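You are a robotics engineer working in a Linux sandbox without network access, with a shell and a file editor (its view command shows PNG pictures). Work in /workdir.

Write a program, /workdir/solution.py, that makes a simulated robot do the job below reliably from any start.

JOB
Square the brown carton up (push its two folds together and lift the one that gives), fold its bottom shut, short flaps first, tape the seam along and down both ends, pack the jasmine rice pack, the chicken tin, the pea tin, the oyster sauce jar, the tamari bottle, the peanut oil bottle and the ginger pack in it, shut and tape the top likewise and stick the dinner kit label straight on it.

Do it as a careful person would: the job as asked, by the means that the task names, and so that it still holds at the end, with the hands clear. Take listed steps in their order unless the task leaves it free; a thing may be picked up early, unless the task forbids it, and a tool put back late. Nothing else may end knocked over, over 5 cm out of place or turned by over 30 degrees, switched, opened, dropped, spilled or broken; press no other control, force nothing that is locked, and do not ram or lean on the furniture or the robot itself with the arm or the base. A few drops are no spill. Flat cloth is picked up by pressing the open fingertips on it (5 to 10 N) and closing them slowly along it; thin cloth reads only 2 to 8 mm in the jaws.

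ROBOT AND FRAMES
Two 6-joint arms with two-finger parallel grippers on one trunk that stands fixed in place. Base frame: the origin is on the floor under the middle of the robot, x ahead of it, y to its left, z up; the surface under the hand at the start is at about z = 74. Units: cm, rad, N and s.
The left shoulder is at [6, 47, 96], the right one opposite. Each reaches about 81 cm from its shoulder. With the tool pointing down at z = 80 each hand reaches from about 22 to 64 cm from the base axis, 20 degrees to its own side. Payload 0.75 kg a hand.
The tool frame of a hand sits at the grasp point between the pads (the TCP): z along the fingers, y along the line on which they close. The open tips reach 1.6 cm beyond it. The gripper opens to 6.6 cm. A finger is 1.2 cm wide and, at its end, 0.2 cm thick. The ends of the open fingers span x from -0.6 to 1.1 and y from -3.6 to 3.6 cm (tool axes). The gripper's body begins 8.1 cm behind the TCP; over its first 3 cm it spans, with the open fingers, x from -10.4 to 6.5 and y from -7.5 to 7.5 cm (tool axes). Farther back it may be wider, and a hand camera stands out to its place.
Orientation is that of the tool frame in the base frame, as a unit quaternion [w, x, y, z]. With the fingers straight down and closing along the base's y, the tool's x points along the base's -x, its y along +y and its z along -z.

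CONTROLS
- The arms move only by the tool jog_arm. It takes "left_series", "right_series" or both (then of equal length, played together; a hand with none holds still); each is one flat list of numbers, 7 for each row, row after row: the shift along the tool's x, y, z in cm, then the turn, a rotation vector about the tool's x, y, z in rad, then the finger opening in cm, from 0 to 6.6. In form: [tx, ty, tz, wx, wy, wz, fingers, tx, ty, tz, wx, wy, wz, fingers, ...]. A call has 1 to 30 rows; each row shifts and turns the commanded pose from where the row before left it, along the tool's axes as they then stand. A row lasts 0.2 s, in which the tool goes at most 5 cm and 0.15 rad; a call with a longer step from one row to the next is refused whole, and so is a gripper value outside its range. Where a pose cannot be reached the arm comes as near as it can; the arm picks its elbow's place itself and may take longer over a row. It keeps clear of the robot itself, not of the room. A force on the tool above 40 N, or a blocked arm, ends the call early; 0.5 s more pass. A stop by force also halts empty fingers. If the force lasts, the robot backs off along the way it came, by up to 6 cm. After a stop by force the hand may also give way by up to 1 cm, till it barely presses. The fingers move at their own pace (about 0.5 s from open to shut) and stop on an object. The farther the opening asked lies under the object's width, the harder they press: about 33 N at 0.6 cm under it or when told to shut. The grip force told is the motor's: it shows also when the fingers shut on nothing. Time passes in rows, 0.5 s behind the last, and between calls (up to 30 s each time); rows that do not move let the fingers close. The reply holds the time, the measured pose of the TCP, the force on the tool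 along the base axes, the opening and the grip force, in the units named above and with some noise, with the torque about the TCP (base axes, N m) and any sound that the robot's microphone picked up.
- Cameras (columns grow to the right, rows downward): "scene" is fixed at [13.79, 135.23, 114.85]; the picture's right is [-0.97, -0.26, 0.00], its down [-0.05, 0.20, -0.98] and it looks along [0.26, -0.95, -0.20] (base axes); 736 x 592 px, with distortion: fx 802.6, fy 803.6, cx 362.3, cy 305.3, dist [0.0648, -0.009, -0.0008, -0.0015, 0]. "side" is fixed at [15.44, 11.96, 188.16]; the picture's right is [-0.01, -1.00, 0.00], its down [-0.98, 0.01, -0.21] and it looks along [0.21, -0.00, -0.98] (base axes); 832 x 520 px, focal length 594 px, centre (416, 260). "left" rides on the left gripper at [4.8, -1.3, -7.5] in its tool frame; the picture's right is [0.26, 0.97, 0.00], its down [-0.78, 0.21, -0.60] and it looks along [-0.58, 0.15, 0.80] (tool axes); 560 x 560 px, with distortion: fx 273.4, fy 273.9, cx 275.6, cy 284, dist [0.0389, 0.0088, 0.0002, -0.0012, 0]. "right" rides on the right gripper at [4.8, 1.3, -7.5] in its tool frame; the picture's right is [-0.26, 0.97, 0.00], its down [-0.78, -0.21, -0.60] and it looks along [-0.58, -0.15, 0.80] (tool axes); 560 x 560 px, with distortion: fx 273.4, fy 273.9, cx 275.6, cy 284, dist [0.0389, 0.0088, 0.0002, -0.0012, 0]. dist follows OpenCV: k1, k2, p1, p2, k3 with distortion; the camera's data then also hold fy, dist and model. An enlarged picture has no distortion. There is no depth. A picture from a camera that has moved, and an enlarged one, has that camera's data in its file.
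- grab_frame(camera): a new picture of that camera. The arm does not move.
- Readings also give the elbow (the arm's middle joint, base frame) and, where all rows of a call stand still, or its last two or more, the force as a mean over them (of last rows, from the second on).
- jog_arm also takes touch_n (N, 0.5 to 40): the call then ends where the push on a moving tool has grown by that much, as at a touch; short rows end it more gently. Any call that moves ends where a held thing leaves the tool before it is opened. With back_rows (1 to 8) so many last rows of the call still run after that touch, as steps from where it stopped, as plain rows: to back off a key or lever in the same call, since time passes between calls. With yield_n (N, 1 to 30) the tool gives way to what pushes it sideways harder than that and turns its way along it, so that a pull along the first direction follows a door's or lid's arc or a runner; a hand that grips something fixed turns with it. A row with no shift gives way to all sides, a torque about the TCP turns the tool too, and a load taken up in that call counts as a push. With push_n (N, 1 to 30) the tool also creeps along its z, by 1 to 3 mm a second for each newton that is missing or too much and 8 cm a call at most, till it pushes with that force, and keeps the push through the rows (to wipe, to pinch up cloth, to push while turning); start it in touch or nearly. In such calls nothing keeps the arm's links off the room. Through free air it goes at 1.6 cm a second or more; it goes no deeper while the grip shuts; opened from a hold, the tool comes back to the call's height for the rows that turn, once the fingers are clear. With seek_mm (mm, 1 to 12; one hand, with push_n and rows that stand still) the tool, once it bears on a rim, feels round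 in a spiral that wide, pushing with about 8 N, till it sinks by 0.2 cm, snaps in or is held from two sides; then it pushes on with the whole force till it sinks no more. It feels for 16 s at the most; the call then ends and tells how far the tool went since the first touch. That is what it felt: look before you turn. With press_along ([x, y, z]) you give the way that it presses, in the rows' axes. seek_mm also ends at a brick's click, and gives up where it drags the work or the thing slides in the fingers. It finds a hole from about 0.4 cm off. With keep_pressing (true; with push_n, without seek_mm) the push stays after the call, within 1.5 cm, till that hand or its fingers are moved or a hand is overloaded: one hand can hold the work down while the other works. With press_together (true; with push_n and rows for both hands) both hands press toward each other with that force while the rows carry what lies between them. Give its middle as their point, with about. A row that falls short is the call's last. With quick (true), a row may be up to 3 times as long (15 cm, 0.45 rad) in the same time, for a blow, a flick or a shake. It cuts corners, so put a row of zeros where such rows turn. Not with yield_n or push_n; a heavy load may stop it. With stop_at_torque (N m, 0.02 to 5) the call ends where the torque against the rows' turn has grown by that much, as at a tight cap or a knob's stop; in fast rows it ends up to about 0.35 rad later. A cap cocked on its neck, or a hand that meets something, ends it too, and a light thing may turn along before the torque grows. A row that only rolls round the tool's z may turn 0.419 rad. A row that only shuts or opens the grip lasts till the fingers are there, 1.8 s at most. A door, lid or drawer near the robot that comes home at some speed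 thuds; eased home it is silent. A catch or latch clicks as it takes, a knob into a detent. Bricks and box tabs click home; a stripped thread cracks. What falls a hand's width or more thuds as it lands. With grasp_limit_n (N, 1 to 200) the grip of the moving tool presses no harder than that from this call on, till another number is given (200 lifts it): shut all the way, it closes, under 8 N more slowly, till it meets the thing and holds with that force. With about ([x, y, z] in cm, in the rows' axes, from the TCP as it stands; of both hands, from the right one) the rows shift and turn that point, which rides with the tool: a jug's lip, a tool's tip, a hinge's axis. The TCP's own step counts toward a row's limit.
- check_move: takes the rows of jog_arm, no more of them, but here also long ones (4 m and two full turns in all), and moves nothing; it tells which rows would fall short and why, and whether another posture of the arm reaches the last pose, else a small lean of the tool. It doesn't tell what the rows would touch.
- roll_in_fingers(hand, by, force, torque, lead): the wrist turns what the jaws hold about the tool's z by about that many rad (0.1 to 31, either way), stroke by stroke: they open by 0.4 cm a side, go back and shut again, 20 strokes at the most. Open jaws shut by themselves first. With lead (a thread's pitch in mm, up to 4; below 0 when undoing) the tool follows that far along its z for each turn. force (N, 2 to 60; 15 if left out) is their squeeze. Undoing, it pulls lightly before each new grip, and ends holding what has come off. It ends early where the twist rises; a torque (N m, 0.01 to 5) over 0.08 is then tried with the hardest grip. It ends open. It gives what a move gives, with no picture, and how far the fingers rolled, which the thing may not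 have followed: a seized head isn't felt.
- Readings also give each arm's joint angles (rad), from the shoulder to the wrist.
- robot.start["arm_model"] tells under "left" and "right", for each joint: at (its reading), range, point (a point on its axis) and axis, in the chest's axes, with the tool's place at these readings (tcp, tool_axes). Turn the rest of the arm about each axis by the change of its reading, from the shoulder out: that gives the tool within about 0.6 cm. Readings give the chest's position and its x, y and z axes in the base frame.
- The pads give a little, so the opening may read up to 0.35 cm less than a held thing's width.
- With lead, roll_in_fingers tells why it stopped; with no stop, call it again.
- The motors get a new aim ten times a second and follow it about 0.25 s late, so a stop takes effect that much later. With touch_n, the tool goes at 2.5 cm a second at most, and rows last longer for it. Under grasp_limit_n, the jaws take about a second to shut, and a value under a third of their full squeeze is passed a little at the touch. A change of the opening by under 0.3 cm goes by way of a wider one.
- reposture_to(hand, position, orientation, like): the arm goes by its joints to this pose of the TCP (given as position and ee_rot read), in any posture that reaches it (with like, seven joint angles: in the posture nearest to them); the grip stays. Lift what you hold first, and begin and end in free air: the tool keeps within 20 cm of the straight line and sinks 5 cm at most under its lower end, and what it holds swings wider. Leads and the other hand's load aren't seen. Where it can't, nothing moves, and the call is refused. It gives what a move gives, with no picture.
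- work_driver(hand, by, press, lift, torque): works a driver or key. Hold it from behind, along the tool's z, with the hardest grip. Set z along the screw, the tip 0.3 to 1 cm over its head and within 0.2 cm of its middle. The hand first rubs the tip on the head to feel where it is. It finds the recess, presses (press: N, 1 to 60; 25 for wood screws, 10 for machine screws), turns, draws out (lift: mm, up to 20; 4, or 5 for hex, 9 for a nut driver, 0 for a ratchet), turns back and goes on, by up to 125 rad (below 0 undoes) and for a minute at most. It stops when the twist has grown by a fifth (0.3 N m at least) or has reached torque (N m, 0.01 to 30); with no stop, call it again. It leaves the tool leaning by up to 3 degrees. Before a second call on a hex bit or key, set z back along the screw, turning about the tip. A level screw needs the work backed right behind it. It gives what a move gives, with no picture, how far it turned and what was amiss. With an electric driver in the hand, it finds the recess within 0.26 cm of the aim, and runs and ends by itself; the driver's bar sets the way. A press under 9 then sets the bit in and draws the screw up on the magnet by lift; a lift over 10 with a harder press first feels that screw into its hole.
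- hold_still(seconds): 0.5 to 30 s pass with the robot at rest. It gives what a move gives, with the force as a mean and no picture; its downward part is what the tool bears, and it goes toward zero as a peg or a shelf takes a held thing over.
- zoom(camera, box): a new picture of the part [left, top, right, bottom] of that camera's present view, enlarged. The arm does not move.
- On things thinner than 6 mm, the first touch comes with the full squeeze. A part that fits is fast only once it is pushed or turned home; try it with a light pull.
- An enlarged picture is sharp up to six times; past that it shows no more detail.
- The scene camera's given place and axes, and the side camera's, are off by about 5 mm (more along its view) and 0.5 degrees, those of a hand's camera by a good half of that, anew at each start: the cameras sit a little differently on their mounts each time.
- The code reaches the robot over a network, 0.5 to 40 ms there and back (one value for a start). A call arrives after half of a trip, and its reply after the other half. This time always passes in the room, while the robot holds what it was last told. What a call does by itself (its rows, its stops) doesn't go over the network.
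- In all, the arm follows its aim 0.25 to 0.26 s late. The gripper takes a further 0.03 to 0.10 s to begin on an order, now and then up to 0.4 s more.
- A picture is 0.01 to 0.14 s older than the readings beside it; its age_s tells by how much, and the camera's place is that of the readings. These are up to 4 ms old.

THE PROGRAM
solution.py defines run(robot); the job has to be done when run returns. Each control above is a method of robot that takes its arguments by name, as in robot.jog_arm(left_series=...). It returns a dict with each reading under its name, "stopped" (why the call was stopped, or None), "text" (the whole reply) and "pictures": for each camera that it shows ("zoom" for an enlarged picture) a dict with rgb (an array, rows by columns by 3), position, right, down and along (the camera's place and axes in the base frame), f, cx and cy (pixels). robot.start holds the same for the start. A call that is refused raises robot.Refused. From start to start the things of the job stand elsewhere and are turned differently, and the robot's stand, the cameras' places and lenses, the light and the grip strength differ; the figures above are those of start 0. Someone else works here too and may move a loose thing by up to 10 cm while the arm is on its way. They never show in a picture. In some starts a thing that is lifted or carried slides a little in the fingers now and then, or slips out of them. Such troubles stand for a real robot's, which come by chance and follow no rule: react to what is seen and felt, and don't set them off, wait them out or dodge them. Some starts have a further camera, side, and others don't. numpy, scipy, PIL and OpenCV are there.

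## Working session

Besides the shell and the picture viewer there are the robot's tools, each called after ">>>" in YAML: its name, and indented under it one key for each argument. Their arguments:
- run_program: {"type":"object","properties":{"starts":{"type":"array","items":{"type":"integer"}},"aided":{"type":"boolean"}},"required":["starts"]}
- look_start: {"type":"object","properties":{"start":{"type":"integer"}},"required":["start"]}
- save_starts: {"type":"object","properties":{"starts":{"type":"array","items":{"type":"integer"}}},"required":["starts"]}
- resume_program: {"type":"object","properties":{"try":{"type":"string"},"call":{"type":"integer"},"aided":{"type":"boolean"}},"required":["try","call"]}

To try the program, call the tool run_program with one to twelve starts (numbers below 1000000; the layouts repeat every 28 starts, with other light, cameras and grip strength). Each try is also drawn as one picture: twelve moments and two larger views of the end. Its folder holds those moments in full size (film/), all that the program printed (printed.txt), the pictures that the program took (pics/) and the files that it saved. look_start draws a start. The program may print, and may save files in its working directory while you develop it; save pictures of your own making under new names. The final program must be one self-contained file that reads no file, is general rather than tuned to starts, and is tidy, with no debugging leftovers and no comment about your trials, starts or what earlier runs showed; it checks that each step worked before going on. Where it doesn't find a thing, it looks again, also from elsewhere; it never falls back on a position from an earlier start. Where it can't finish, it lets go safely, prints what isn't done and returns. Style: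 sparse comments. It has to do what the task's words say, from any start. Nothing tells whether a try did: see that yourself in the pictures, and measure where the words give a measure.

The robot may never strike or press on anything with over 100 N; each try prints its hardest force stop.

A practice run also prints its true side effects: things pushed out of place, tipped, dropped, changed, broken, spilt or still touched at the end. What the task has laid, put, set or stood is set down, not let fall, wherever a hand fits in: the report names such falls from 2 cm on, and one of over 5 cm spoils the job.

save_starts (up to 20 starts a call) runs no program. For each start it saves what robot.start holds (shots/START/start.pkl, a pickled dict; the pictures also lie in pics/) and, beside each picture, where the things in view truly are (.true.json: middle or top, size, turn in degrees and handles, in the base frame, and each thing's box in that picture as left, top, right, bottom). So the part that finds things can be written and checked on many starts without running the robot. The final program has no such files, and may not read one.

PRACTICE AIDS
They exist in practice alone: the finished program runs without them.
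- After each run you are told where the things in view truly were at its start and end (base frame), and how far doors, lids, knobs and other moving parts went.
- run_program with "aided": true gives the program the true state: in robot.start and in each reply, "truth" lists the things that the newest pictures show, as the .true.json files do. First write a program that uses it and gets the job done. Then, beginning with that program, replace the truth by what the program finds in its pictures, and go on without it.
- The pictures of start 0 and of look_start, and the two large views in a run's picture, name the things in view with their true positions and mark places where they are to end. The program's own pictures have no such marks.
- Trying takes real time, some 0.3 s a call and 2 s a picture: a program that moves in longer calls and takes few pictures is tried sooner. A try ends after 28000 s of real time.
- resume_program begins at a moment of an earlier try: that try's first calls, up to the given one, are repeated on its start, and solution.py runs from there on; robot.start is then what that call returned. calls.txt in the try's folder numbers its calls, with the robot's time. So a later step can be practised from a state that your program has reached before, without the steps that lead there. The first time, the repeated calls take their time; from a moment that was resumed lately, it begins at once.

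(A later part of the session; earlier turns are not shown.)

>>> run_program:
  starts: [58,59,60,62,63,64,65,47,55,43,72,81]
  aided: true

```text
start 58: the program ran to its end; ended at 1104 s after 649 calls; force stops 0; side effects: none; picture: runs/081_start58/film.png
truly, at the start (base frame, cm): brown carton middle [49.7, -7.0, 74.2], turned -90.0 degrees; jasmine rice pack middle [54.8, 23.5, 78.4], turned -67.0 degrees; brown carton inside top [44.7, -7.0, 82.3], turned -90.0 degrees; chicken tin middle [70.1, 18.9, 77.0], turned -10.0 degrees; pea tin middle [49.0, 8.4, 77.7], turned 118.0 degrees; oyster sauce jar middle [66.9, 28.2, 77.3], turned -22.0 degrees; tamari bottle middle [44.9, 18.6, 78.5], turned 179.0 degrees; peanut oil bottle middle [47.7, 34.2, 78.0], turned -124.0 degrees; ginger pack middle [57.0, 33.1, 77.0], turned 48.0 degrees; dinner kit label middle [71.7, -46.0, 81.5], turned -90.0 degrees; brown carton front bottom flap middle [40.1, -7.0, 74.2], turned to 0.0 degrees (shut 90.0, open 0.0); brown carton left bottom flap middle [40.5, -4.0, 74.8], turned to 0.0 degrees (shut 90.0, open 0.0); brown carton back bottom flap middle [40.1, -23.0, 75.1], turned to 0.0 degrees (shut 90.0, open 0.0); brown carton left wall middle [49.7, -4.0, 74.8], turned to 2.0 degrees (shut 90.0, open 0.0); burner head middle [46.7, 65.3, 75.2], turned -125.0 degrees; brown carton back wall middle [49.7, -23.0, 75.1], turned to 178.0 degrees (shut 90.0, open 0.0)
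truly, at the end (base frame, cm): brown carton middle [41.5, 5.8, 79.7], turned -33.0 degrees; jasmine rice pack middle [29.6, 0.9, 79.1], turned -33.0 degrees; brown carton inside top [37.0, -1.1, 74.8], turned -33.0 degrees; chicken tin middle [43.1, -1.8, 77.7], turned 35.0 degrees; pea tin middle [40.3, -7.5, 78.4], turned 95.0 degrees; oyster sauce jar middle [37.0, -2.2, 77.8], turned -26.0 degrees; tamari bottle middle [32.4, 6.3, 79.2], turned -164.0 degrees; peanut oil bottle middle [33.2, -4.7, 78.3], turned -177.0 degrees; ginger pack middle [38.2, 3.5, 77.5], turned -123.0 degrees; dinner kit label middle [34.3, -4.0, 85.5], turned -122.0 degrees; knob bezel middle [46.7, 48.7, 74.4], turned -90.0 degrees; red tape gun middle [51.2, -48.6, 76.9], turned 10.0 degrees; knob bezel middle [46.7, 56.7, 74.4], turned -90.0 degrees; stove knob middle [54.7, 49.2, 75.4], turned -60.0 degrees; stove knob middle [54.7, 56.7, 75.4], turned -120.0 degrees; burner head middle [46.7, 65.3, 75.2], turned -125.0 degrees
truly, parts that move: brown carton front bottom flap turns from 90 (shut) to 0 (open) degrees: 0 at the start, -1.5 to 90.3 on the way, 90.1 at the end; brown carton left bottom flap turns from 90 (shut) to 0 (open) degrees: 0 at the start, -3.4 to 149.1 on the way, 89.7 at the end; brown carton back bottom flap turns from 90 (shut) to 0 (open) degrees: 0 at the start, -7.2 to 90.3 on the way, 90 at the end; brown carton left wall turns from 90 (shut) to 0 (open) degrees: 2 at the start, 2 to 135 on the way, 91.8 at the end; brown carton back wall turns from 90 (shut) to 0 (open) degrees: 178 at the start, 83.2 to 178 on the way, 88.2 at the end; brown carton left top flap turns from 90 (shut) to 0 (open) degrees: 0 at the start, -101.9 to 95.3 on the way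, 89.9 at the end; brown carton back top flap turns from 90 (shut) to 0 (open) degrees: 0 at the start, -116.4 to 90.4 on the way, 90.2 at the end; brown carton front top flap turns from 90 (shut) to 0 (open) degrees: 0 at the start, -109.4 to 90.3 on the way, 90.2 at the end

start 59: the program ran to its end; ended at 1159 s after 694 calls; force stops 0; side effects: none; picture: runs/081_start59/film.png
truly, at the start (base frame, cm): brown carton middle [45.2, -3.2, 74.2], turned -85.0 degrees; jasmine rice pack middle [32.3, 29.1, 78.4], turned 124.0 degrees; brown carton inside top [40.3, -3.6, 82.3], turned -85.0 degrees; chicken tin middle [34.4, 16.8, 77.0], turned 97.0 degrees; pea tin middle [44.2, 26.3, 77.7], turned 137.0 degrees; oyster sauce jar middle [61.2, 18.0, 77.3], turned 109.0 degrees; tamari bottle middle [55.9, 35.0, 78.5], turned 18.0 degrees; peanut oil bottle middle [43.9, 35.5, 78.0], turned 144.0 degrees; ginger pack middle [53.5, 25.4, 77.0], turned -131.0 degrees; dinner kit label middle [70.6, -29.9, 81.5], turned -113.0 degrees; brown carton left bottom flap middle [35.8, -0.9, 74.8], turned to 0.0 degrees (shut 90.0, open 0.0); brown carton front bottom flap middle [35.6, -4.0, 74.2], turned to 0.0 degrees (shut 90.0, open 0.0); brown carton left wall middle [45.0, -0.2, 74.8], turned to 2.0 degrees (shut 90.0, open 0.0); brown carton back bottom flap middle [37.0, -19.9, 75.1], turned to 0.0 degrees (shut 90.0, open 0.0); brown carton back wall middle [46.6, -19.1, 75.1], turned to 178.0 degrees (shut 90.0, open 0.0); brown carton right bottom flap middle [37.6, -22.9, 74.5], turned to -0.0 degrees (shut 90.0, open 0.0)
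truly, at the end (base frame, cm): brown carton middle [41.6, 5.0, 79.7], turned -32.0 degrees; jasmine rice pack middle [30.0, 0.1, 79.1], turned 148.0 degrees; brown carton inside top [37.2, -2.0, 74.8], turned -32.0 degrees; chicken tin middle [44.0, -2.4, 77.7], turned -164.0 degrees; pea tin middle [41.1, -8.5, 78.4], turned 6.0 degrees; oyster sauce jar middle [37.6, -3.1, 77.8], turned 95.0 degrees; tamari bottle middle [32.4, 5.1, 79.2], turned 5.0 degrees; peanut oil bottle middle [33.4, -5.5, 78.3], turned 103.0 degrees; ginger pack middle [38.4, 2.9, 77.3], turned -123.0 degrees; dinner kit label middle [34.3, -4.6, 85.5], turned -122.0 degrees; red tape gun middle [46.9, -38.8, 76.9], turned 27.0 degrees; knob bezel middle [41.7, 58.7, 74.4], turned -90.0 degrees; stove knob middle [49.7, 59.2, 75.4], turned -60.0 degrees; knob bezel middle [41.7, 66.7, 74.4], turned -90.0 degrees; igniter cap middle [57.2, 59.2, 75.5], turned -90.0 degrees; brown carton back top flap middle [34.6, -5.2, 85.3], turned to 90.2 degrees (shut 90.0, open 0.0)
truly, parts that move: brown carton left bottom flap turns from 90 (shut) to 0 (open) degrees: 0 at the start, -2.8 to 152.9 on the way, 89.7 at the end; brown carton front bottom flap turns from 90 (shut) to 0 (open) degrees: 0 at the start, -2.5 to 90.4 on the way, 90 at the end; brown carton left wall turns from 90 (shut) to 0 (open) degrees: 2 at the start, 2 to 135 on the way, 91.6 at the end; brown carton back bottom flap turns from 90 (shut) to 0 (open) degrees: 0 at the start, -5.3 to 90.5 on the way, 90 at the end; brown carton back wall turns from 90 (shut) to 0 (open) degrees: 178 at the start, 87.6 to 178 on the way, 88.4 at the end; brown carton right bottom flap turns from 90 (shut) to 0 (open) degrees: -0 at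 the start, -2.1 to 153.2 on the way, 89.7 at the end; brown carton right wall turns from 90 (shut) to 0 (open) degrees: 2 at the start, 2 to 135 on the way, 91.6 at the end; brown carton left top flap turns from 90 (shut) to 0 (open) degrees: 0 at the start, -102.4 to 98.4 on the way, 89.9 at the end

start 60: the program ran to its end; ended at 1030 s after 615 calls; force stops 0; side effects: none; picture: runs/081_start60/film.png
truly, at the start (base frame, cm): brown carton middle [44.7, 13.0, 74.2], turned -90.0 degrees; jasmine rice pack middle [61.6, 50.4, 78.4], turned -43.0 degrees; brown carton inside top [39.7, 13.0, 82.3], turned -90.0 degrees; chicken tin middle [53.0, 29.6, 77.0], turned -158.0 degrees; pea tin middle [35.5, 29.0, 77.7], turned -3.0 degrees; oyster sauce jar middle [32.7, 40.2, 77.3], turned 85.0 degrees; tamari bottle middle [63.8, 40.1, 78.5], turned 74.0 degrees; peanut oil bottle middle [62.8, 27.7, 78.0], turned 22.0 degrees; ginger pack middle [29.8, 46.9, 77.0], turned 35.0 degrees; dinner kit label middle [66.7, -26.0, 81.5], turned -90.0 degrees; brown carton back bottom flap middle [35.1, -3.0, 75.1], turned to 0.0 degrees (shut 90.0, open 0.0); brown carton front bottom flap middle [35.1, 13.0, 74.2], turned to 0.0 degrees (shut 90.0, open 0.0); brown carton left bottom flap middle [35.5, 16.0, 74.8], turned to 0.0 degrees (shut 90.0, open 0.0); brown carton back wall middle [44.7, -3.0, 75.1], turned to 178.0 degrees (shut 90.0, open 0.0); brown carton left wall middle [44.7, 16.0, 74.8], turned to 2.0 degrees (shut 90.0, open 0.0); brown carton back top flap middle [54.3, -3.0, 75.1], turned to 0.0 degrees (shut 90.0, open 0.0)
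truly, at the end (base frame, cm): brown carton middle [42.1, 5.1, 79.7], turned -31.0 degrees; jasmine rice pack middle [30.2, 0.2, 79.1], turned -31.0 degrees; brown carton inside top [37.9, -1.9, 74.8], turned -31.0 degrees; chicken tin middle [44.6, -2.0, 77.7], turned 179.0 degrees; pea tin middle [41.6, -8.2, 78.4], turned -4.0 degrees; oyster sauce jar middle [38.0, -2.7, 77.8], turned 123.0 degrees; tamari bottle middle [33.0, 5.1, 79.2], turned 60.0 degrees; peanut oil bottle middle [34.0, -5.7, 78.3], turned -29.0 degrees; ginger pack middle [38.9, 2.9, 77.3], turned -123.0 degrees; dinner kit label middle [35.2, -4.3, 85.5], turned -120.0 degrees; red tape gun middle [46.5, -28.8, 76.9], turned 8.0 degrees; brown carton back top flap middle [35.3, -5.1, 85.3], turned to 90.2 degrees (shut 90.0, open 0.0); knob bezel middle [41.7, 68.7, 74.4], turned -90.0 degrees; brown carton back wall middle [33.2, -8.6, 79.7], turned to 88.2 degrees (shut 90.0, open 0.0); brown carton right top flap middle [43.8, -5.3, 84.9], turned to 90.0 degrees (shut 90.0, open 0.0)
truly, parts that move: brown carton back bottom flap turns from 90 (shut) to 0 (open) degrees: 0 at the start, -8.3 to 90.4 on the way, 90 at the end; brown carton front bottom flap turns from 90 (shut) to 0 (open) degrees: 0 at the start, -1.5 to 90.4 on the way, 90 at the end; brown carton left bottom flap turns from 90 (shut) to 0 (open) degrees: 0 at the start, -2.1 to 153.8 on the way, 89.7 at the end; brown carton back wall turns from 90 (shut) to 0 (open) degrees: 178 at the start, 87.7 to 178 on the way, 88.2 at the end; brown carton left wall turns from 90 (shut) to 0 (open) degrees: 2 at the start, 2 to 135 on the way, 91.8 at the end; brown carton back top flap turns from 90 (shut) to 0 (open) degrees: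 0 at the start, -115.1 to 90.3 on the way, 90.2 at the end; brown carton left top flap turns from 90 (shut) to 0 (open) degrees: 0 at the start, -113.3 to 97.8 on the way, 90 at the end; brown carton front top flap turns from 90 (shut) to 0 (open) degrees: 0 at the start, -111.6 to 90.3 on the way, 90.2 at the end

start 62: the program ran to its end; ended at 1132 s after 667 calls; force stops 0; side effects: none; picture: runs/081_start62/film.png
truly, at the start (base frame, cm): brown carton middle [47.7, -1.5, 74.2], turned -97.0 degrees; jasmine rice pack middle [61.2, 33.9, 78.4], turned 84.0 degrees; brown carton inside top [42.8, -0.9, 82.3], turned -97.0 degrees; chicken tin middle [62.9, 16.3, 77.0], turned -8.0 degrees; pea tin middle [43.9, 30.1, 77.7], turned 3.0 degrees; oyster sauce jar middle [39.8, 18.7, 77.3], turned -5.0 degrees; tamari bottle middle [53.1, 26.5, 78.5], turned -163.0 degrees; peanut oil bottle middle [33.0, 30.6, 78.0], turned 175.0 degrees; ginger pack middle [38.7, 40.8, 77.0], turned 10.0 degrees; dinner kit label middle [72.6, -29.9, 81.5], turned -62.0 degrees; brown carton left bottom flap middle [38.9, 2.6, 74.8], turned to 0.0 degrees (shut 90.0, open 0.0); brown carton front bottom flap middle [38.1, -0.3, 74.2], turned to 0.0 degrees (shut 90.0, open 0.0); brown carton back bottom flap middle [36.2, -16.2, 75.1], turned to 0.0 degrees (shut 90.0, open 0.0); brown carton left wall middle [48.1, 1.5, 74.8], turned to 2.0 degrees (shut 90.0, open 0.0); brown carton back wall middle [45.8, -17.3, 75.1], turned to 178.0 degrees (shut 90.0, open 0.0); brown carton left top flap middle [57.2, 0.4, 74.8], turned to 0.0 degrees (shut 90.0, open 0.0)
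truly, at the end (base frame, cm): brown carton middle [40.8, 6.2, 79.7], turned -31.0 degrees; jasmine rice pack middle [28.9, 1.1, 79.1], turned 149.0 degrees; brown carton inside top [36.6, -0.8, 74.8], turned -31.0 degrees; chicken tin middle [42.9, -1.2, 77.7], turned 149.0 degrees; pea tin middle [40.4, -7.3, 78.4], turned -88.0 degrees; oyster sauce jar middle [36.6, -1.7, 77.8], turned 29.0 degrees; tamari bottle middle [31.9, 6.2, 79.2], turned -165.0 degrees; peanut oil bottle middle [32.8, -4.2, 78.3], turned 64.0 degrees; ginger pack middle [37.7, 3.9, 77.3], turned -122.0 degrees; dinner kit label middle [33.1, -4.1, 85.5], turned -121.0 degrees; red tape gun middle [45.5, -40.7, 76.9], turned 7.0 degrees; knob bezel middle [41.7, 58.7, 74.4], turned -90.0 degrees; stove knob middle [49.7, 59.2, 75.4], turned -60.0 degrees; knob bezel middle [41.7, 66.7, 74.4], turned -90.0 degrees; igniter cap middle [57.2, 59.2, 75.5], turned -90.0 degrees; stove knob middle [49.7, 66.7, 75.4], turned -120.0 degrees
truly, parts that move: brown carton left bottom flap turns from 90 (shut) to 0 (open) degrees: 0 at the start, -3.1 to 152.5 on the way, 89.7 at the end; brown carton front bottom flap turns from 90 (shut) to 0 (open) degrees: 0 at the start, -1.8 to 90.4 on the way, 90 at the end; brown carton back bottom flap turns from 90 (shut) to 0 (open) degrees: 0 at the start, -6.2 to 90.4 on the way, 90 at the end; brown carton left wall turns from 90 (shut) to 0 (open) degrees: 2 at the start, 2 to 135 on the way, 91.9 at the end; brown carton back wall turns from 90 (shut) to 0 (open) degrees: 178 at the start, 85.2 to 178 on the way, 88.1 at the end; brown carton left top flap turns from 90 (shut) to 0 (open) degrees: 0 at the start, -102.2 to 99.7 on the way, 90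 at the end; brown carton right wall turns from 90 (shut) to 0 (open) degrees: 2 at the start, 2 to 135 on the way, 91.9 at the end; brown carton right top flap turns from 90 (shut) to 0 (open) degrees: -0 at the start, -114.9 to 99 on the way, 90 at the end

start 63: the program ran to its end; ended at 1119 s after 668 calls; force stops 0; side effects: none; picture: runs/081_start63/film.png
truly, at the start (base frame, cm): brown carton middle [31.4, -13.7, 74.2], turned -82.0 degrees; jasmine rice pack middle [41.8, 15.8, 78.4], turned -72.0 degrees; brown carton inside top [26.5, -14.4, 82.3], turned -82.0 degrees; chicken tin middle [48.7, 25.0, 77.0], turned -36.0 degrees; pea tin middle [52.9, 5.0, 77.7], turned 32.0 degrees; oyster sauce jar middle [55.2, 16.2, 77.3], turned 0.0 degrees; tamari bottle middle [44.6, 6.5, 78.5], turned -63.0 degrees; peanut oil bottle middle [59.1, 27.7, 78.0], turned 60.0 degrees; ginger pack middle [31.9, 16.5, 77.0], turned -57.0 degrees; dinner kit label middle [68.5, -42.1, 81.5], turned -113.0 degrees; brown carton back wall middle [33.6, -29.6, 75.1], turned to 178.0 degrees (shut 90.0, open 0.0); brown carton back top flap middle [43.2, -28.2, 75.1], turned to 0.0 degrees (shut 90.0, open 0.0); brown carton front top flap middle [40.9, -12.4, 74.2], turned to 0.0 degrees (shut 90.0, open 0.0); brown carton left wall middle [31.0, -10.8, 74.8], turned to 2.0 degrees (shut 90.0, open 0.0); brown carton left top flap middle [40.1, -9.5, 74.8], turned to 0.0 degrees (shut 90.0, open 0.0); brown carton right wall middle [34.0, -32.6, 74.5], turned to 2.0 degrees (shut 90.0, open 0.0)
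truly, at the end (base frame, cm): brown carton middle [42.3, 5.7, 79.7], turned -32.0 degrees; jasmine rice pack middle [30.5, 0.7, 79.1], turned -32.0 degrees; brown carton inside top [38.0, -1.2, 74.8], turned -32.0 degrees; chicken tin middle [44.5, -1.6, 77.7], turned 141.0 degrees; pea tin middle [41.9, -7.6, 78.4], turned 179.0 degrees; oyster sauce jar middle [38.5, -2.4, 77.8], turned 24.0 degrees; tamari bottle middle [33.6, 5.9, 79.2], turned -35.0 degrees; peanut oil bottle middle [34.1, -4.6, 78.3], turned -12.0 degrees; ginger pack middle [39.1, 3.5, 77.3], turned -122.0 degrees; dinner kit label middle [35.3, -4.0, 85.5], turned -121.0 degrees; knob bezel middle [36.7, 43.7, 74.4], turned -90.0 degrees; red tape gun middle [44.9, -51.5, 76.9], turned -10.0 degrees; stove knob middle [44.7, 44.2, 75.4], turned -60.0 degrees; knob bezel middle [36.7, 51.7, 74.4], turned -90.0 degrees; stove knob middle [44.7, 51.7, 75.4], turned -120.0 degrees; igniter cap middle [52.2, 44.2, 75.5], turned -90.0 degrees
truly, parts that move: brown carton back wall turns from 90 (shut) to 0 (open) degrees: 178 at the start, 86.2 to 178 on the way, 88.7 at the end; brown carton back top flap turns from 90 (shut) to 0 (open) degrees: 0 at the start, -116.5 to 90.7 on the way, 90.2 at the end; brown carton front top flap turns from 90 (shut) to 0 (open) degrees: 0 at the start, -116.1 to 90.3 on the way, 90.2 at the end; brown carton left wall turns from 90 (shut) to 0 (open) degrees: 2 at the start, 2 to 135 on the way, 91.3 at the end; brown carton left top flap turns from 90 (shut) to 0 (open) degrees: 0 at the start, -118.5 to 100.2 on the way, 89.9 at the end; brown carton right wall turns from 90 (shut) to 0 (open) degrees: 2 at the start, 2 to 135 on the way, 91.3 at the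 end; brown carton right bottom flap turns from 90 (shut) to 0 (open) degrees: -0 at the start, -3.3 to 153.7 on the way, 89.8 at the end; brown carton back bottom flap turns from 90 (shut) to 0 (open) degrees: 0 at the start, -7.3 to 90.5 on the way, 90 at the end

start 64: the program ran to its end; ended at 1061 s after 631 calls; force stops 0; side effects: none; picture: runs/081_start64/film.png
truly, at the start (base frame, cm): brown carton middle [45.7, 2.4, 74.2], turned -88.0 degrees; jasmine rice pack middle [36.3, 42.6, 78.4], turned 129.0 degrees; brown carton inside top [40.7, 2.2, 82.3], turned -88.0 degrees; chicken tin middle [44.3, 22.6, 77.0], turned -81.0 degrees; pea tin middle [45.7, 31.3, 77.7], turned 81.0 degrees; oyster sauce jar middle [37.2, 31.0, 77.3], turned -149.0 degrees; tamari bottle middle [63.2, 31.7, 78.5], turned 43.0 degrees; peanut oil bottle middle [53.1, 31.0, 78.0], turned 31.0 degrees; ginger pack middle [28.6, 30.3, 77.0], turned -58.0 degrees; dinner kit label middle [75.2, -33.0, 81.5], turned -116.0 degrees; brown carton left bottom flap middle [36.3, 5.1, 74.8], turned to 0.0 degrees (shut 90.0, open 0.0); brown carton front bottom flap middle [36.0, 2.1, 74.2], turned to 0.0 degrees (shut 90.0, open 0.0); brown carton back bottom flap middle [36.6, -13.9, 75.1], turned to 0.0 degrees (shut 90.0, open 0.0); brown carton left wall middle [45.6, 5.4, 74.8], turned to 2.0 degrees (shut 90.0, open 0.0); brown carton back wall middle [46.2, -13.6, 75.1], turned to 178.0 degrees (shut 90.0, open 0.0); brown carton right bottom flap middle [37.1, -16.9, 74.5], turned to -0.0 degrees (shut 90.0, open 0.0)
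truly, at the end (base frame, cm): brown carton middle [41.7, 6.1, 79.7], turned -32.0 degrees; jasmine rice pack middle [29.8, 1.4, 79.1], turned 147.0 degrees; brown carton inside top [37.3, -0.8, 74.8], turned -32.0 degrees; chicken tin middle [44.2, -1.1, 77.7], turned 17.0 degrees; pea tin middle [41.1, -7.4, 78.4], turned 59.0 degrees; oyster sauce jar middle [37.7, -1.6, 77.8], turned -43.0 degrees; tamari bottle middle [33.1, 6.4, 79.2], turned 40.0 degrees; peanut oil bottle middle [33.4, -4.7, 78.3], turned -43.0 degrees; ginger pack middle [38.5, 4.0, 77.3], turned -123.0 degrees; dinner kit label middle [34.4, -3.5, 85.5], turned -123.0 degrees; red tape gun middle [47.0, -40.3, 76.9], turned -4.0 degrees; knob bezel middle [41.7, 58.7, 74.4], turned -90.0 degrees; stove knob middle [49.7, 59.2, 75.4], turned -60.0 degrees; knob bezel middle [41.7, 66.7, 74.4], turned -90.0 degrees; igniter cap middle [57.2, 59.2, 75.5], turned -90.0 degrees; stove knob middle [49.7, 66.7, 75.4], turned -120.0 degrees
truly, parts that move: brown carton left bottom flap turns from 90 (shut) to 0 (open) degrees: 0 at the start, -4 to 152.4 on the way, 89.7 at the end; brown carton front bottom flap turns from 90 (shut) to 0 (open) degrees: 0 at the start, -1.8 to 90.4 on the way, 90 at the end; brown carton back bottom flap turns from 90 (shut) to 0 (open) degrees: 0 at the start, -5.3 to 90.4 on the way, 90 at the end; brown carton left wall turns from 90 (shut) to 0 (open) degrees: 2 at the start, 2 to 135 on the way, 92 at the end; brown carton back wall turns from 90 (shut) to 0 (open) degrees: 178 at the start, 87.7 to 178 on the way, 88 at the end; brown carton right bottom flap turns from 90 (shut) to 0 (open) degrees: -0 at the start, -1.5 to 150.4 on the way, 89.7 at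 the end; brown carton right wall turns from 90 (shut) to 0 (open) degrees: 2 at the start, 2 to 135 on the way, 92 at the end; brown carton left top flap turns from 90 (shut) to 0 (open) degrees: 0 at the start, -102.3 to 98.2 on the way, 89.9 at the end

start 65: the program ran to its end; ended at 1124 s after 671 calls; force stops 0; side effects: none; picture: runs/081_start65/film.png
truly, at the start (base frame, cm): brown carton middle [37.5, -6.5, 74.2], turned -72.0 degrees; jasmine rice pack middle [54.2, 27.5, 78.4], turned -95.0 degrees; brown carton inside top [32.8, -8.0, 82.3], turned -72.0 degrees; chicken tin middle [32.6, 24.9, 77.0], turned 120.0 degrees; pea tin middle [66.4, 31.7, 77.7], turned -157.0 degrees; oyster sauce jar middle [38.2, 12.6, 77.3], turned 178.0 degrees; tamari bottle middle [59.8, 9.7, 78.5], turned 167.0 degrees; peanut oil bottle middle [40.6, 23.1, 78.0], turned 67.0 degrees; ginger pack middle [51.5, 12.5, 77.0], turned 1.0 degrees; dinner kit label middle [71.7, -42.0, 81.5], turned -125.0 degrees; brown carton left bottom flap middle [27.8, -6.5, 74.8], turned to 0.0 degrees (shut 90.0, open 0.0); brown carton front bottom flap middle [28.4, -9.5, 74.2], turned to 0.0 degrees (shut 90.0, open 0.0); brown carton left wall middle [36.6, -3.6, 74.8], turned to 2.0 degrees (shut 90.0, open 0.0); brown carton back bottom flap middle [33.4, -24.7, 75.1], turned to 0.0 degrees (shut 90.0, open 0.0); brown carton back wall middle [42.5, -21.7, 75.1], turned to 178.0 degrees (shut 90.0, open 0.0); brown carton left top flap middle [45.4, -0.7, 74.8], turned to 0.0 degrees (shut 90.0, open 0.0)
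truly, at the end (base frame, cm): brown carton middle [40.9, 6.4, 79.7], turned -32.0 degrees; jasmine rice pack middle [29.3, 1.8, 79.1], turned -32.0 degrees; brown carton inside top [36.6, -0.5, 74.8], turned -32.0 degrees; pea tin middle [40.3, -7.0, 78.4], turned 140.0 degrees; oyster sauce jar middle [37.2, -1.5, 77.8], turned -117.0 degrees; tamari bottle middle [32.1, 6.7, 79.2], turned -158.0 degrees; peanut oil bottle middle [32.6, -4.0, 78.3], turned -26.0 degrees; ginger pack middle [38.0, 4.8, 77.3], turned 57.0 degrees; dinner kit label middle [34.1, -3.5, 85.5], turned -122.0 degrees; knob bezel middle [41.7, 48.7, 74.4], turned -90.0 degrees; red tape gun middle [48.4, -50.0, 76.9], turned -3.0 degrees; stove knob middle [49.7, 49.2, 75.4], turned -60.0 degrees; knob bezel middle [41.7, 56.7, 74.4], turned -90.0 degrees; stove knob middle [49.7, 56.7, 75.4], turned -120.0 degrees; igniter cap middle [57.2, 49.2, 75.5], turned -90.0 degrees; burner head middle [41.7, 65.3, 75.2], turned -125.0 degrees
truly, parts that move: brown carton left bottom flap turns from 90 (shut) to 0 (open) degrees: 0 at the start, -3.1 to 152.3 on the way, 89.7 at the end; brown carton front bottom flap turns from 90 (shut) to 0 (open) degrees: 0 at the start, -4.2 to 90.4 on the way, 90 at the end; brown carton left wall turns from 90 (shut) to 0 (open) degrees: 2 at the start, 2 to 135 on the way, 92.2 at the end; brown carton back bottom flap turns from 90 (shut) to 0 (open) degrees: 0 at the start, -6.4 to 90.4 on the way, 90 at the end; brown carton back wall turns from 90 (shut) to 0 (open) degrees: 178 at the start, 86.1 to 178 on the way, 87.8 at the end; brown carton left top flap turns from 90 (shut) to 0 (open) degrees: 0 at the start, -102.8 to 95.6 on the way,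 89.9 at the end; brown carton front top flap turns from 90 (shut) to 0 (open) degrees: 0 at the start, -114.1 to 90.3 on the way, 90.2 at the end; brown carton back top flap turns from 90 (shut) to 0 (open) degrees: 0 at the start, -115 to 90.3 on the way, 90.2 at the end

start 47: the program ran to its end; ended at 1135 s after 685 calls; force stops 0; side effects: none; picture: runs/081_start47/film.png
truly, at the start (base frame, cm): brown carton middle [38.8, 3.3, 74.2], turned -91.0 degrees; jasmine rice pack middle [63.7, 23.1, 78.4], turned 136.0 degrees; brown carton inside top [33.8, 3.4, 82.3], turned -91.0 degrees; chicken tin middle [31.6, 24.5, 77.0], turned 147.0 degrees; pea tin middle [41.1, 21.2, 77.7], turned 162.0 degrees; oyster sauce jar middle [49.5, 20.2, 77.3], turned 9.0 degrees; tamari bottle middle [62.7, 32.7, 78.5], turned -121.0 degrees; peanut oil bottle middle [34.3, 41.3, 78.0], turned 37.0 degrees; ginger pack middle [52.1, 33.9, 77.0], turned 109.0 degrees; dinner kit label middle [74.0, -37.4, 81.5], turned -58.0 degrees; brown carton back wall middle [38.5, -12.7, 75.1], turned to 178.0 degrees (shut 90.0, open 0.0); brown carton left wall middle [38.9, 6.3, 74.8], turned to 2.0 degrees (shut 90.0, open 0.0); brown carton front bottom flap middle [29.2, 3.5, 74.2], turned to 0.0 degrees (shut 90.0, open 0.0); brown carton back bottom flap middle [28.8, -12.5, 75.1], turned to 0.0 degrees (shut 90.0, open 0.0); brown carton left bottom flap middle [29.6, 6.5, 74.8], turned to 0.0 degrees (shut 90.0, open 0.0); brown carton front top flap middle [48.4, 3.1, 74.2], turned to 0.0 degrees (shut 90.0, open 0.0)
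truly, at the end (base frame, cm): brown carton middle [41.4, 5.6, 79.7], turned -33.0 degrees; jasmine rice pack middle [29.1, 1.1, 79.1], turned 147.0 degrees; chicken tin middle [43.1, -2.2, 77.7], turned -45.0 degrees; pea tin middle [40.4, -7.8, 78.4], turned 112.0 degrees; oyster sauce jar middle [37.3, -2.5, 77.8], turned -14.0 degrees; tamari bottle middle [32.9, 6.0, 79.2], turned -134.0 degrees; peanut oil bottle middle [33.0, -4.8, 78.3], turned -46.0 degrees; ginger pack middle [38.2, 3.4, 77.5], turned 56.0 degrees; dinner kit label middle [34.2, -4.3, 85.5], turned -123.0 degrees; red tape gun middle [47.8, -30.9, 76.9], turned 13.0 degrees; knob bezel middle [41.7, 58.7, 74.4], turned -90.0 degrees; stove knob middle [49.7, 59.2, 75.4], turned -60.0 degrees; brown carton back top flap middle [34.3, -4.5, 85.3], turned to 90.2 degrees (shut 90.0, open 0.0); stove knob middle [49.7, 66.7, 75.4], turned -120.0 degrees; brown carton back wall middle [32.1, -7.9, 79.7], turned to 88.3 degrees (shut 90.0, open 0.0); brown carton right top flap middle [42.8, -4.9, 84.9], turned to 89.9 degrees (shut 90.0, open 0.0)
truly, parts that move: brown carton back wall turns from 90 (shut) to 0 (open) degrees: 178 at the start, 85 to 178 on the way, 88.3 at the end; brown carton left wall turns from 90 (shut) to 0 (open) degrees: 2 at the start, 2 to 135 on the way, 91.7 at the end; brown carton front bottom flap turns from 90 (shut) to 0 (open) degrees: 0 at the start, -2.5 to 90.4 on the way, 90 at the end; brown carton back bottom flap turns from 90 (shut) to 0 (open) degrees: 0 at the start, -7.1 to 90.3 on the way, 90 at the end; brown carton left bottom flap turns from 90 (shut) to 0 (open) degrees: 0 at the start, -5 to 150 on the way, 89.7 at the end; brown carton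 front top flap turns from 90 (shut) to 0 (open) degrees: 0 at the start, -111.2 to 90.3 on the way, 90.2 at the end; brown carton left top flap turns from 90 (shut) to 0 (open) degrees: 0 at the start, -102.2 to 97.2 on the way, 89.9 at the end; brown carton right top flap turns from 90 (shut) to 0 (open) degrees: -0 at the start, -114.8 to 96.8 on the way, 89.9 at the end
something slipped out of the fingers

start 55: the program ran to its end; ended at 1186 s after 704 calls; force stops 0; side effects: none; picture: runs/081_start55/film.png
truly, at the start (base frame, cm): brown carton middle [35.5, -2.7, 74.2], turned -80.0 degrees; jasmine rice pack middle [55.0, 20.8, 78.4], turned -130.0 degrees; brown carton inside top [30.6, -3.5, 82.3], turned -80.0 degrees; chicken tin middle [52.0, 28.8, 77.0], turned 96.0 degrees; pea tin middle [58.3, 37.1, 77.7], turned -52.0 degrees; oyster sauce jar middle [40.2, 26.3, 77.3], turned -80.0 degrees; tamari bottle middle [44.9, 16.0, 78.5], turned 48.0 degrees; peanut oil bottle middle [28.4, 26.5, 78.0], turned -158.0 degrees; ginger pack middle [42.6, 33.8, 77.0], turned 91.0 degrees; dinner kit label middle [69.1, -31.6, 81.5], turned -105.0 degrees; brown carton left wall middle [34.9, 0.3, 74.8], turned to 2.0 degrees (shut 90.0, open 0.0); brown carton left bottom flap middle [25.8, -1.3, 74.8], turned to 0.0 degrees (shut 90.0, open 0.0); brown carton front bottom flap middle [26.0, -4.3, 74.2], turned to 0.0 degrees (shut 90.0, open 0.0); brown carton left top flap middle [44.0, 1.9, 74.8], turned to 0.0 degrees (shut 90.0, open 0.0); brown carton front top flap middle [44.9, -1.0, 74.2], turned to 0.0 degrees (shut 90.0, open 0.0); brown carton back wall middle [38.2, -18.4, 75.1], turned to 178.0 degrees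 (shut 90.0, open 0.0)
truly, at the end (base frame, cm): brown carton middle [41.7, 5.0, 79.7], turned -34.0 degrees; jasmine rice pack middle [30.2, 0.6, 79.1], turned 147.0 degrees; brown carton inside top [37.2, -1.8, 74.8], turned -34.0 degrees; chicken tin middle [43.6, -2.7, 77.7], turned 173.0 degrees; pea tin middle [40.9, -8.3, 78.4], turned -85.0 degrees; oyster sauce jar middle [37.6, -2.8, 77.8], turned -17.0 degrees; tamari bottle middle [32.6, 5.4, 79.2], turned 64.0 degrees; peanut oil bottle middle [33.4, -5.4, 78.3], turned -173.0 degrees; ginger pack middle [38.6, 2.8, 77.3], turned 56.0 degrees; dinner kit label middle [34.3, -4.3, 85.5], turned -124.0 degrees; red tape gun middle [43.6, -38.9, 76.9], turned 8.0 degrees; knob bezel middle [36.7, 53.7, 74.4], turned -90.0 degrees; stove knob middle [44.7, 54.2, 75.4], turned -60.0 degrees; igniter cap middle [52.2, 54.2, 75.5], turned -90.0 degrees; knob bezel middle [36.7, 61.7, 74.4], turned -90.0 degrees; stove knob middle [44.7, 61.7, 75.4], turned -120.0 degrees
truly, parts that move: brown carton left wall turns from 90 (shut) to 0 (open) degrees: 2 at the start, 2 to 135 on the way, 91.8 at the end; brown carton left bottom flap turns from 90 (shut) to 0 (open) degrees: 0 at the start, -3.4 to 148 on the way, 89.7 at the end; brown carton front bottom flap turns from 90 (shut) to 0 (open) degrees: 0 at the start, -3.2 to 90.4 on the way, 90 at the end; brown carton left top flap turns from 90 (shut) to 0 (open) degrees: 0 at the start, -102.2 to 96.3 on the way, 89.9 at the end; brown carton front top flap turns from 90 (shut) to 0 (open) degrees: 0 at the start, -110.7 to 90.3 on the way, 90.2 at the end; brown carton back wall turns from 90 (shut) to 0 (open) degrees: 178 at the start, 87.7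 to 178 on the way, 88.2 at the end; brown carton back bottom flap turns from 90 (shut) to 0 (open) degrees: 0 at the start, -5.9 to 90.4 on the way, 90 at the end; brown carton back top flap turns from 90 (shut) to 0 (open) degrees: 0 at the start, -111.4 to 90.3 on the way, 90.2 at the end
something slipped out of the fingers

start 43: the program ran to its end; ended at 1088 s after 649 calls; force stops 0; side effects: none; picture: runs/081_start43/film.png
truly, at the start (base frame, cm): brown carton middle [48.0, 5.6, 74.2], turned -91.0 degrees; jasmine rice pack middle [65.0, 23.4, 78.4], turned -66.0 degrees; brown carton inside top [43.1, 5.7, 82.3], turned -91.0 degrees; chicken tin middle [35.9, 39.1, 77.0], turned 172.0 degrees; pea tin middle [48.9, 30.7, 77.7], turned -152.0 degrees; oyster sauce jar middle [40.6, 27.7, 77.3], turned -164.0 degrees; tamari bottle middle [46.2, 48.4, 78.5], turned -163.0 degrees; peanut oil bottle middle [58.7, 35.4, 78.0], turned 103.0 degrees; ginger pack middle [32.4, 27.0, 77.0], turned -53.0 degrees; dinner kit label middle [67.8, -21.4, 81.5], turned -88.0 degrees; brown carton back bottom flap middle [38.1, -10.2, 75.1], turned to 0.0 degrees (shut 90.0, open 0.0); brown carton front bottom flap middle [38.4, 5.8, 74.2], turned to 0.0 degrees (shut 90.0, open 0.0); brown carton left bottom flap middle [38.9, 8.8, 74.8], turned to 0.0 degrees (shut 90.0, open 0.0); brown carton right bottom flap middle [38.4, -13.2, 74.5], turned to -0.0 degrees (shut 90.0, open 0.0); brown carton back wall middle [47.7, -10.4, 75.1], turned to 178.0 degrees (shut 90.0, open 0.0); brown carton left wall middle [48.1, 8.6, 74.8], turned to 2.0 degrees (shut 90.0, open 0.0)
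truly, at the end (base frame, cm): brown carton middle [40.9, 6.7, 79.7], turned -32.0 degrees; jasmine rice pack middle [28.9, 2.2, 79.1], turned -32.0 degrees; chicken tin middle [43.1, -0.9, 77.7], turned 148.0 degrees; pea tin middle [40.4, -6.4, 78.4], turned -101.0 degrees; oyster sauce jar middle [36.7, -1.1, 77.8], turned 93.0 degrees; tamari bottle middle [31.9, 6.9, 79.2], turned 174.0 degrees; peanut oil bottle middle [32.9, -3.7, 78.3], turned -7.0 degrees; ginger pack middle [37.9, 4.7, 77.3], turned -122.0 degrees; dinner kit label middle [33.9, -2.6, 85.5], turned -121.0 degrees; red tape gun middle [46.4, -33.5, 76.9], turned 7.0 degrees; knob bezel middle [41.7, 63.7, 74.4], turned -90.0 degrees; stove knob middle [49.7, 64.2, 75.4], turned -60.0 degrees; brown carton back top flap middle [33.9, -3.4, 85.3], turned to 90.2 degrees (shut 90.0, open 0.0); brown carton back wall middle [31.8, -6.9, 79.7], turned to 87.9 degrees (shut 90.0, open 0.0); brown carton right top flap middle [42.4, -3.7, 84.9], turned to 89.9 degrees (shut 90.0, open 0.0)
truly, parts that move: brown carton back bottom flap turns from 90 (shut) to 0 (open) degrees: 0 at the start, -8.3 to 90.4 on the way, 90 at the end; brown carton front bottom flap turns from 90 (shut) to 0 (open) degrees: 0 at the start, -3.6 to 90.4 on the way, 90 at the end; brown carton left bottom flap turns from 90 (shut) to 0 (open) degrees: 0 at the start, -4.5 to 154.3 on the way, 89.7 at the end; brown carton right bottom flap turns from 90 (shut) to 0 (open) degrees: -0 at the start, -0.9 to 150.6 on the way, 89.7 at the end; brown carton back wall turns from 90 (shut) to 0 (open) degrees: 178 at the start, 87.7 to 178 on the way, 87.9 at the end; brown carton left wall turns from 90 (shut) to 0 (open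) degrees: 2 at the start, 2 to 135 on the way, 92.1 at the end; brown carton left top flap turns from 90 (shut) to 0 (open) degrees: 0 at the start, -102.5 to 96.9 on the way, 89.9 at the end; brown carton front top flap turns from 90 (shut) to 0 (open) degrees: 0 at the start, -111.8 to 90.3 on the way, 90.2 at the end

start 72: the program ran to its end; ended at 1180 s after 712 calls; force stops 0; side effects: none; picture: runs/081_start72/film.png
truly, at the start (base frame, cm): brown carton middle [30.1, -13.0, 74.2], turned -83.0 degrees; jasmine rice pack middle [61.4, -10.8, 78.4], turned -49.0 degrees; brown carton inside top [25.1, -13.6, 82.3], turned -83.0 degrees; chicken tin middle [33.2, 16.0, 77.0], turned 112.0 degrees; pea tin middle [55.3, 13.7, 77.7], turned -7.0 degrees; oyster sauce jar middle [47.0, 5.0, 77.3], turned 41.0 degrees; tamari bottle middle [42.9, 13.9, 78.5], turned 45.0 degrees; peanut oil bottle middle [30.8, 28.2, 78.0], turned -54.0 degrees; ginger pack middle [37.3, 5.3, 77.0], turned -71.0 degrees; dinner kit label middle [72.0, -46.7, 81.5], turned -88.0 degrees; brown carton left top flap middle [38.9, -8.9, 74.8], turned to 0.0 degrees (shut 90.0, open 0.0); brown carton left wall middle [29.7, -10.0, 74.8], turned to 2.0 degrees (shut 90.0, open 0.0); brown carton front top flap middle [39.6, -11.9, 74.2], turned to 0.0 degrees (shut 90.0, open 0.0); brown carton left bottom flap middle [20.5, -11.1, 74.8], turned to 0.0 degrees (shut 90.0, open 0.0); brown carton back wall middle [31.9, -28.9, 75.1], turned to 178.0 degrees (shut 90.0, open 0.0); brown carton front bottom flap middle [20.5, -14.1, 74.2], turned to 0.0 degrees (shut 90.0, open 0.0)
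truly, at the end (base frame, cm): brown carton middle [42.6, 6.1, 79.7], turned -32.0 degrees; jasmine rice pack middle [30.8, 0.9, 79.1], turned 148.0 degrees; brown carton inside top [38.3, -0.9, 74.8], turned -32.0 degrees; chicken tin middle [44.6, -1.5, 77.7], turned -151.0 degrees; pea tin middle [42.1, -7.1, 78.4], turned 50.0 degrees; oyster sauce jar middle [38.5, -2.1, 77.8], turned 67.0 degrees; tamari bottle middle [33.7, 6.2, 79.2], turned 63.0 degrees; peanut oil bottle middle [34.7, -4.5, 78.3], turned -116.0 degrees; ginger pack middle [39.4, 3.8, 77.3], turned -122.0 degrees; dinner kit label middle [35.4, -4.2, 85.5], turned -122.0 degrees; knob bezel middle [36.7, 43.7, 74.4], turned -90.0 degrees; red tape gun middle [41.7, -51.8, 76.9], turned 13.0 degrees; igniter cap middle [52.2, 44.2, 75.5], turned -90.0 degrees; brown carton back top flap middle [35.7, -4.1, 85.3], turned to 90.2 degrees (shut 90.0, open 0.0); brown carton back wall middle [33.5, -7.5, 79.7], turned to 88.1 degrees (shut 90.0, open 0.0); brown carton right top flap middle [44.2, -4.4, 84.9], turned to 89.9 degrees (shut 90.0, open 0.0)
truly, parts that move: brown carton left top flap turns from 90 (shut) to 0 (open) degrees: 0 at the start, -118.8 to 99.7 on the way, 89.9 at the end; brown carton left wall turns from 90 (shut) to 0 (open) degrees: 2 at the start, 2 to 135 on the way, 91.9 at the end; brown carton front top flap turns from 90 (shut) to 0 (open) degrees: 0 at the start, -115.6 to 90.3 on the way, 90.2 at the end; brown carton left bottom flap turns from 90 (shut) to 0 (open) degrees: 0 at the start, -3.2 to 150.5 on the way, 89.7 at the end; brown carton back wall turns from 90 (shut) to 0 (open) degrees: 178 at the start, 85.3 to 178 on the way, 88.1 at the end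; brown carton front bottom flap turns from 90 (shut) to 0 (open) degrees: 0 at the start, -1.5 to 90.4 on the way, 90 at the end; brown carton back top flap turns from 90 (shut) to 0 (open) degrees: 0 at the start, -113.6 to 90.3 on the way, 90.2 at the end; brown carton back bottom flap turns from 90 (shut) to 0 (open) degrees: 0 at the start, -5.3 to 90.4 on the way, 90 at the end

start 81: the program ran to its end; ended at 1132 s after 670 calls; force stops 1, the hardest at 40 N; side effects: none; picture: runs/081_start81/film.png
truly, at the start (base frame, cm): brown carton middle [44.7, -7.0, 74.2], turned -90.0 degrees; jasmine rice pack middle [64.4, 27.4, 78.4], turned 118.0 degrees; brown carton inside top [39.7, -7.0, 82.3], turned -90.0 degrees; chicken tin middle [63.9, -11.4, 77.0], turned -88.0 degrees; pea tin middle [38.8, 35.1, 77.7], turned -72.0 degrees; oyster sauce jar middle [65.0, 10.1, 77.3], turned 180.0 degrees; tamari bottle middle [49.1, 14.5, 78.5], turned 167.0 degrees; peanut oil bottle middle [45.9, 34.7, 78.0], turned -69.0 degrees; ginger pack middle [29.8, 14.9, 77.0], turned 120.0 degrees; dinner kit label middle [66.7, -46.0, 81.5], turned -90.0 degrees; brown carton left bottom flap middle [35.5, -4.0, 74.8], turned to 0.0 degrees (shut 90.0, open 0.0); brown carton front bottom flap middle [35.1, -7.0, 74.2], turned to 0.0 degrees (shut 90.0, open 0.0); brown carton back bottom flap middle [35.1, -23.0, 75.1], turned to 0.0 degrees (shut 90.0, open 0.0); brown carton left wall middle [44.7, -4.0, 74.8], turned to 2.0 degrees (shut 90.0, open 0.0); brown carton back wall middle [44.7, -23.0, 75.1], turned to 178.0 degrees (shut 90.0, open 0.0); brown carton left top flap middle [53.9, -4.0, 74.8], turned to 0.0 degrees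 (shut 90.0, open 0.0)
truly, at the end (base frame, cm): brown carton middle [41.4, 6.3, 79.7], turned -31.0 degrees; jasmine rice pack middle [29.5, 1.0, 79.1], turned 149.0 degrees; brown carton inside top [37.1, -0.8, 74.8], turned -31.0 degrees; chicken tin middle [43.2, -1.6, 77.7], turned 89.0 degrees; pea tin middle [41.0, -7.3, 78.4], turned -168.0 degrees; oyster sauce jar middle [37.6, -2.1, 77.8], turned -24.0 degrees; tamari bottle middle [32.5, 6.2, 79.2], turned -175.0 degrees; peanut oil bottle middle [33.7, -4.7, 78.3], turned -170.0 degrees; ginger pack middle [38.3, 3.9, 77.3], turned 58.0 degrees; dinner kit label middle [34.6, -4.2, 85.5], turned -122.0 degrees; red tape gun middle [45.7, -48.5, 76.9], turned 9.0 degrees; knob bezel middle [41.7, 48.7, 74.4], turned -90.0 degrees; stove knob middle [49.7, 49.2, 75.4], turned -60.0 degrees; knob bezel middle [41.7, 56.7, 74.4], turned -90.0 degrees; stove knob middle [49.7, 56.7, 75.4], turned -120.0 degrees; igniter cap middle [57.2, 49.2, 75.5], turned -90.0 degrees
truly, parts that move: brown carton left bottom flap turns from 90 (shut) to 0 (open) degrees: 0 at the start, -4.5 to 145.5 on the way, 89.7 at the end; brown carton front bottom flap turns from 90 (shut) to 0 (open) degrees: 0 at the start, -2.8 to 90.3 on the way, 90 at the end; brown carton back bottom flap turns from 90 (shut) to 0 (open) degrees: 0 at the start, -8 to 90.3 on the way, 90 at the end; brown carton left wall turns from 90 (shut) to 0 (open) degrees: 2 at the start, 2 to 135 on the way, 92 at the end; brown carton back wall turns from 90 (shut) to 0 (open) degrees: 178 at the start, 82.4 to 178 on the way, 88 at the end; brown carton left top flap turns from 90 (shut) to 0 (open) degrees: 0 at the start, -102.3 to 96.4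 on the way, 89.9 at the end; brown carton back top flap turns from 90 (shut) to 0 (open) degrees: 0 at the start, -111 to 90.3 on the way, 90.2 at the end; brown carton right bottom flap turns from 90 (shut) to 0 (open) degrees: -0 at the start, -0.8 to 150.7 on the way, 89.8 at the end
```

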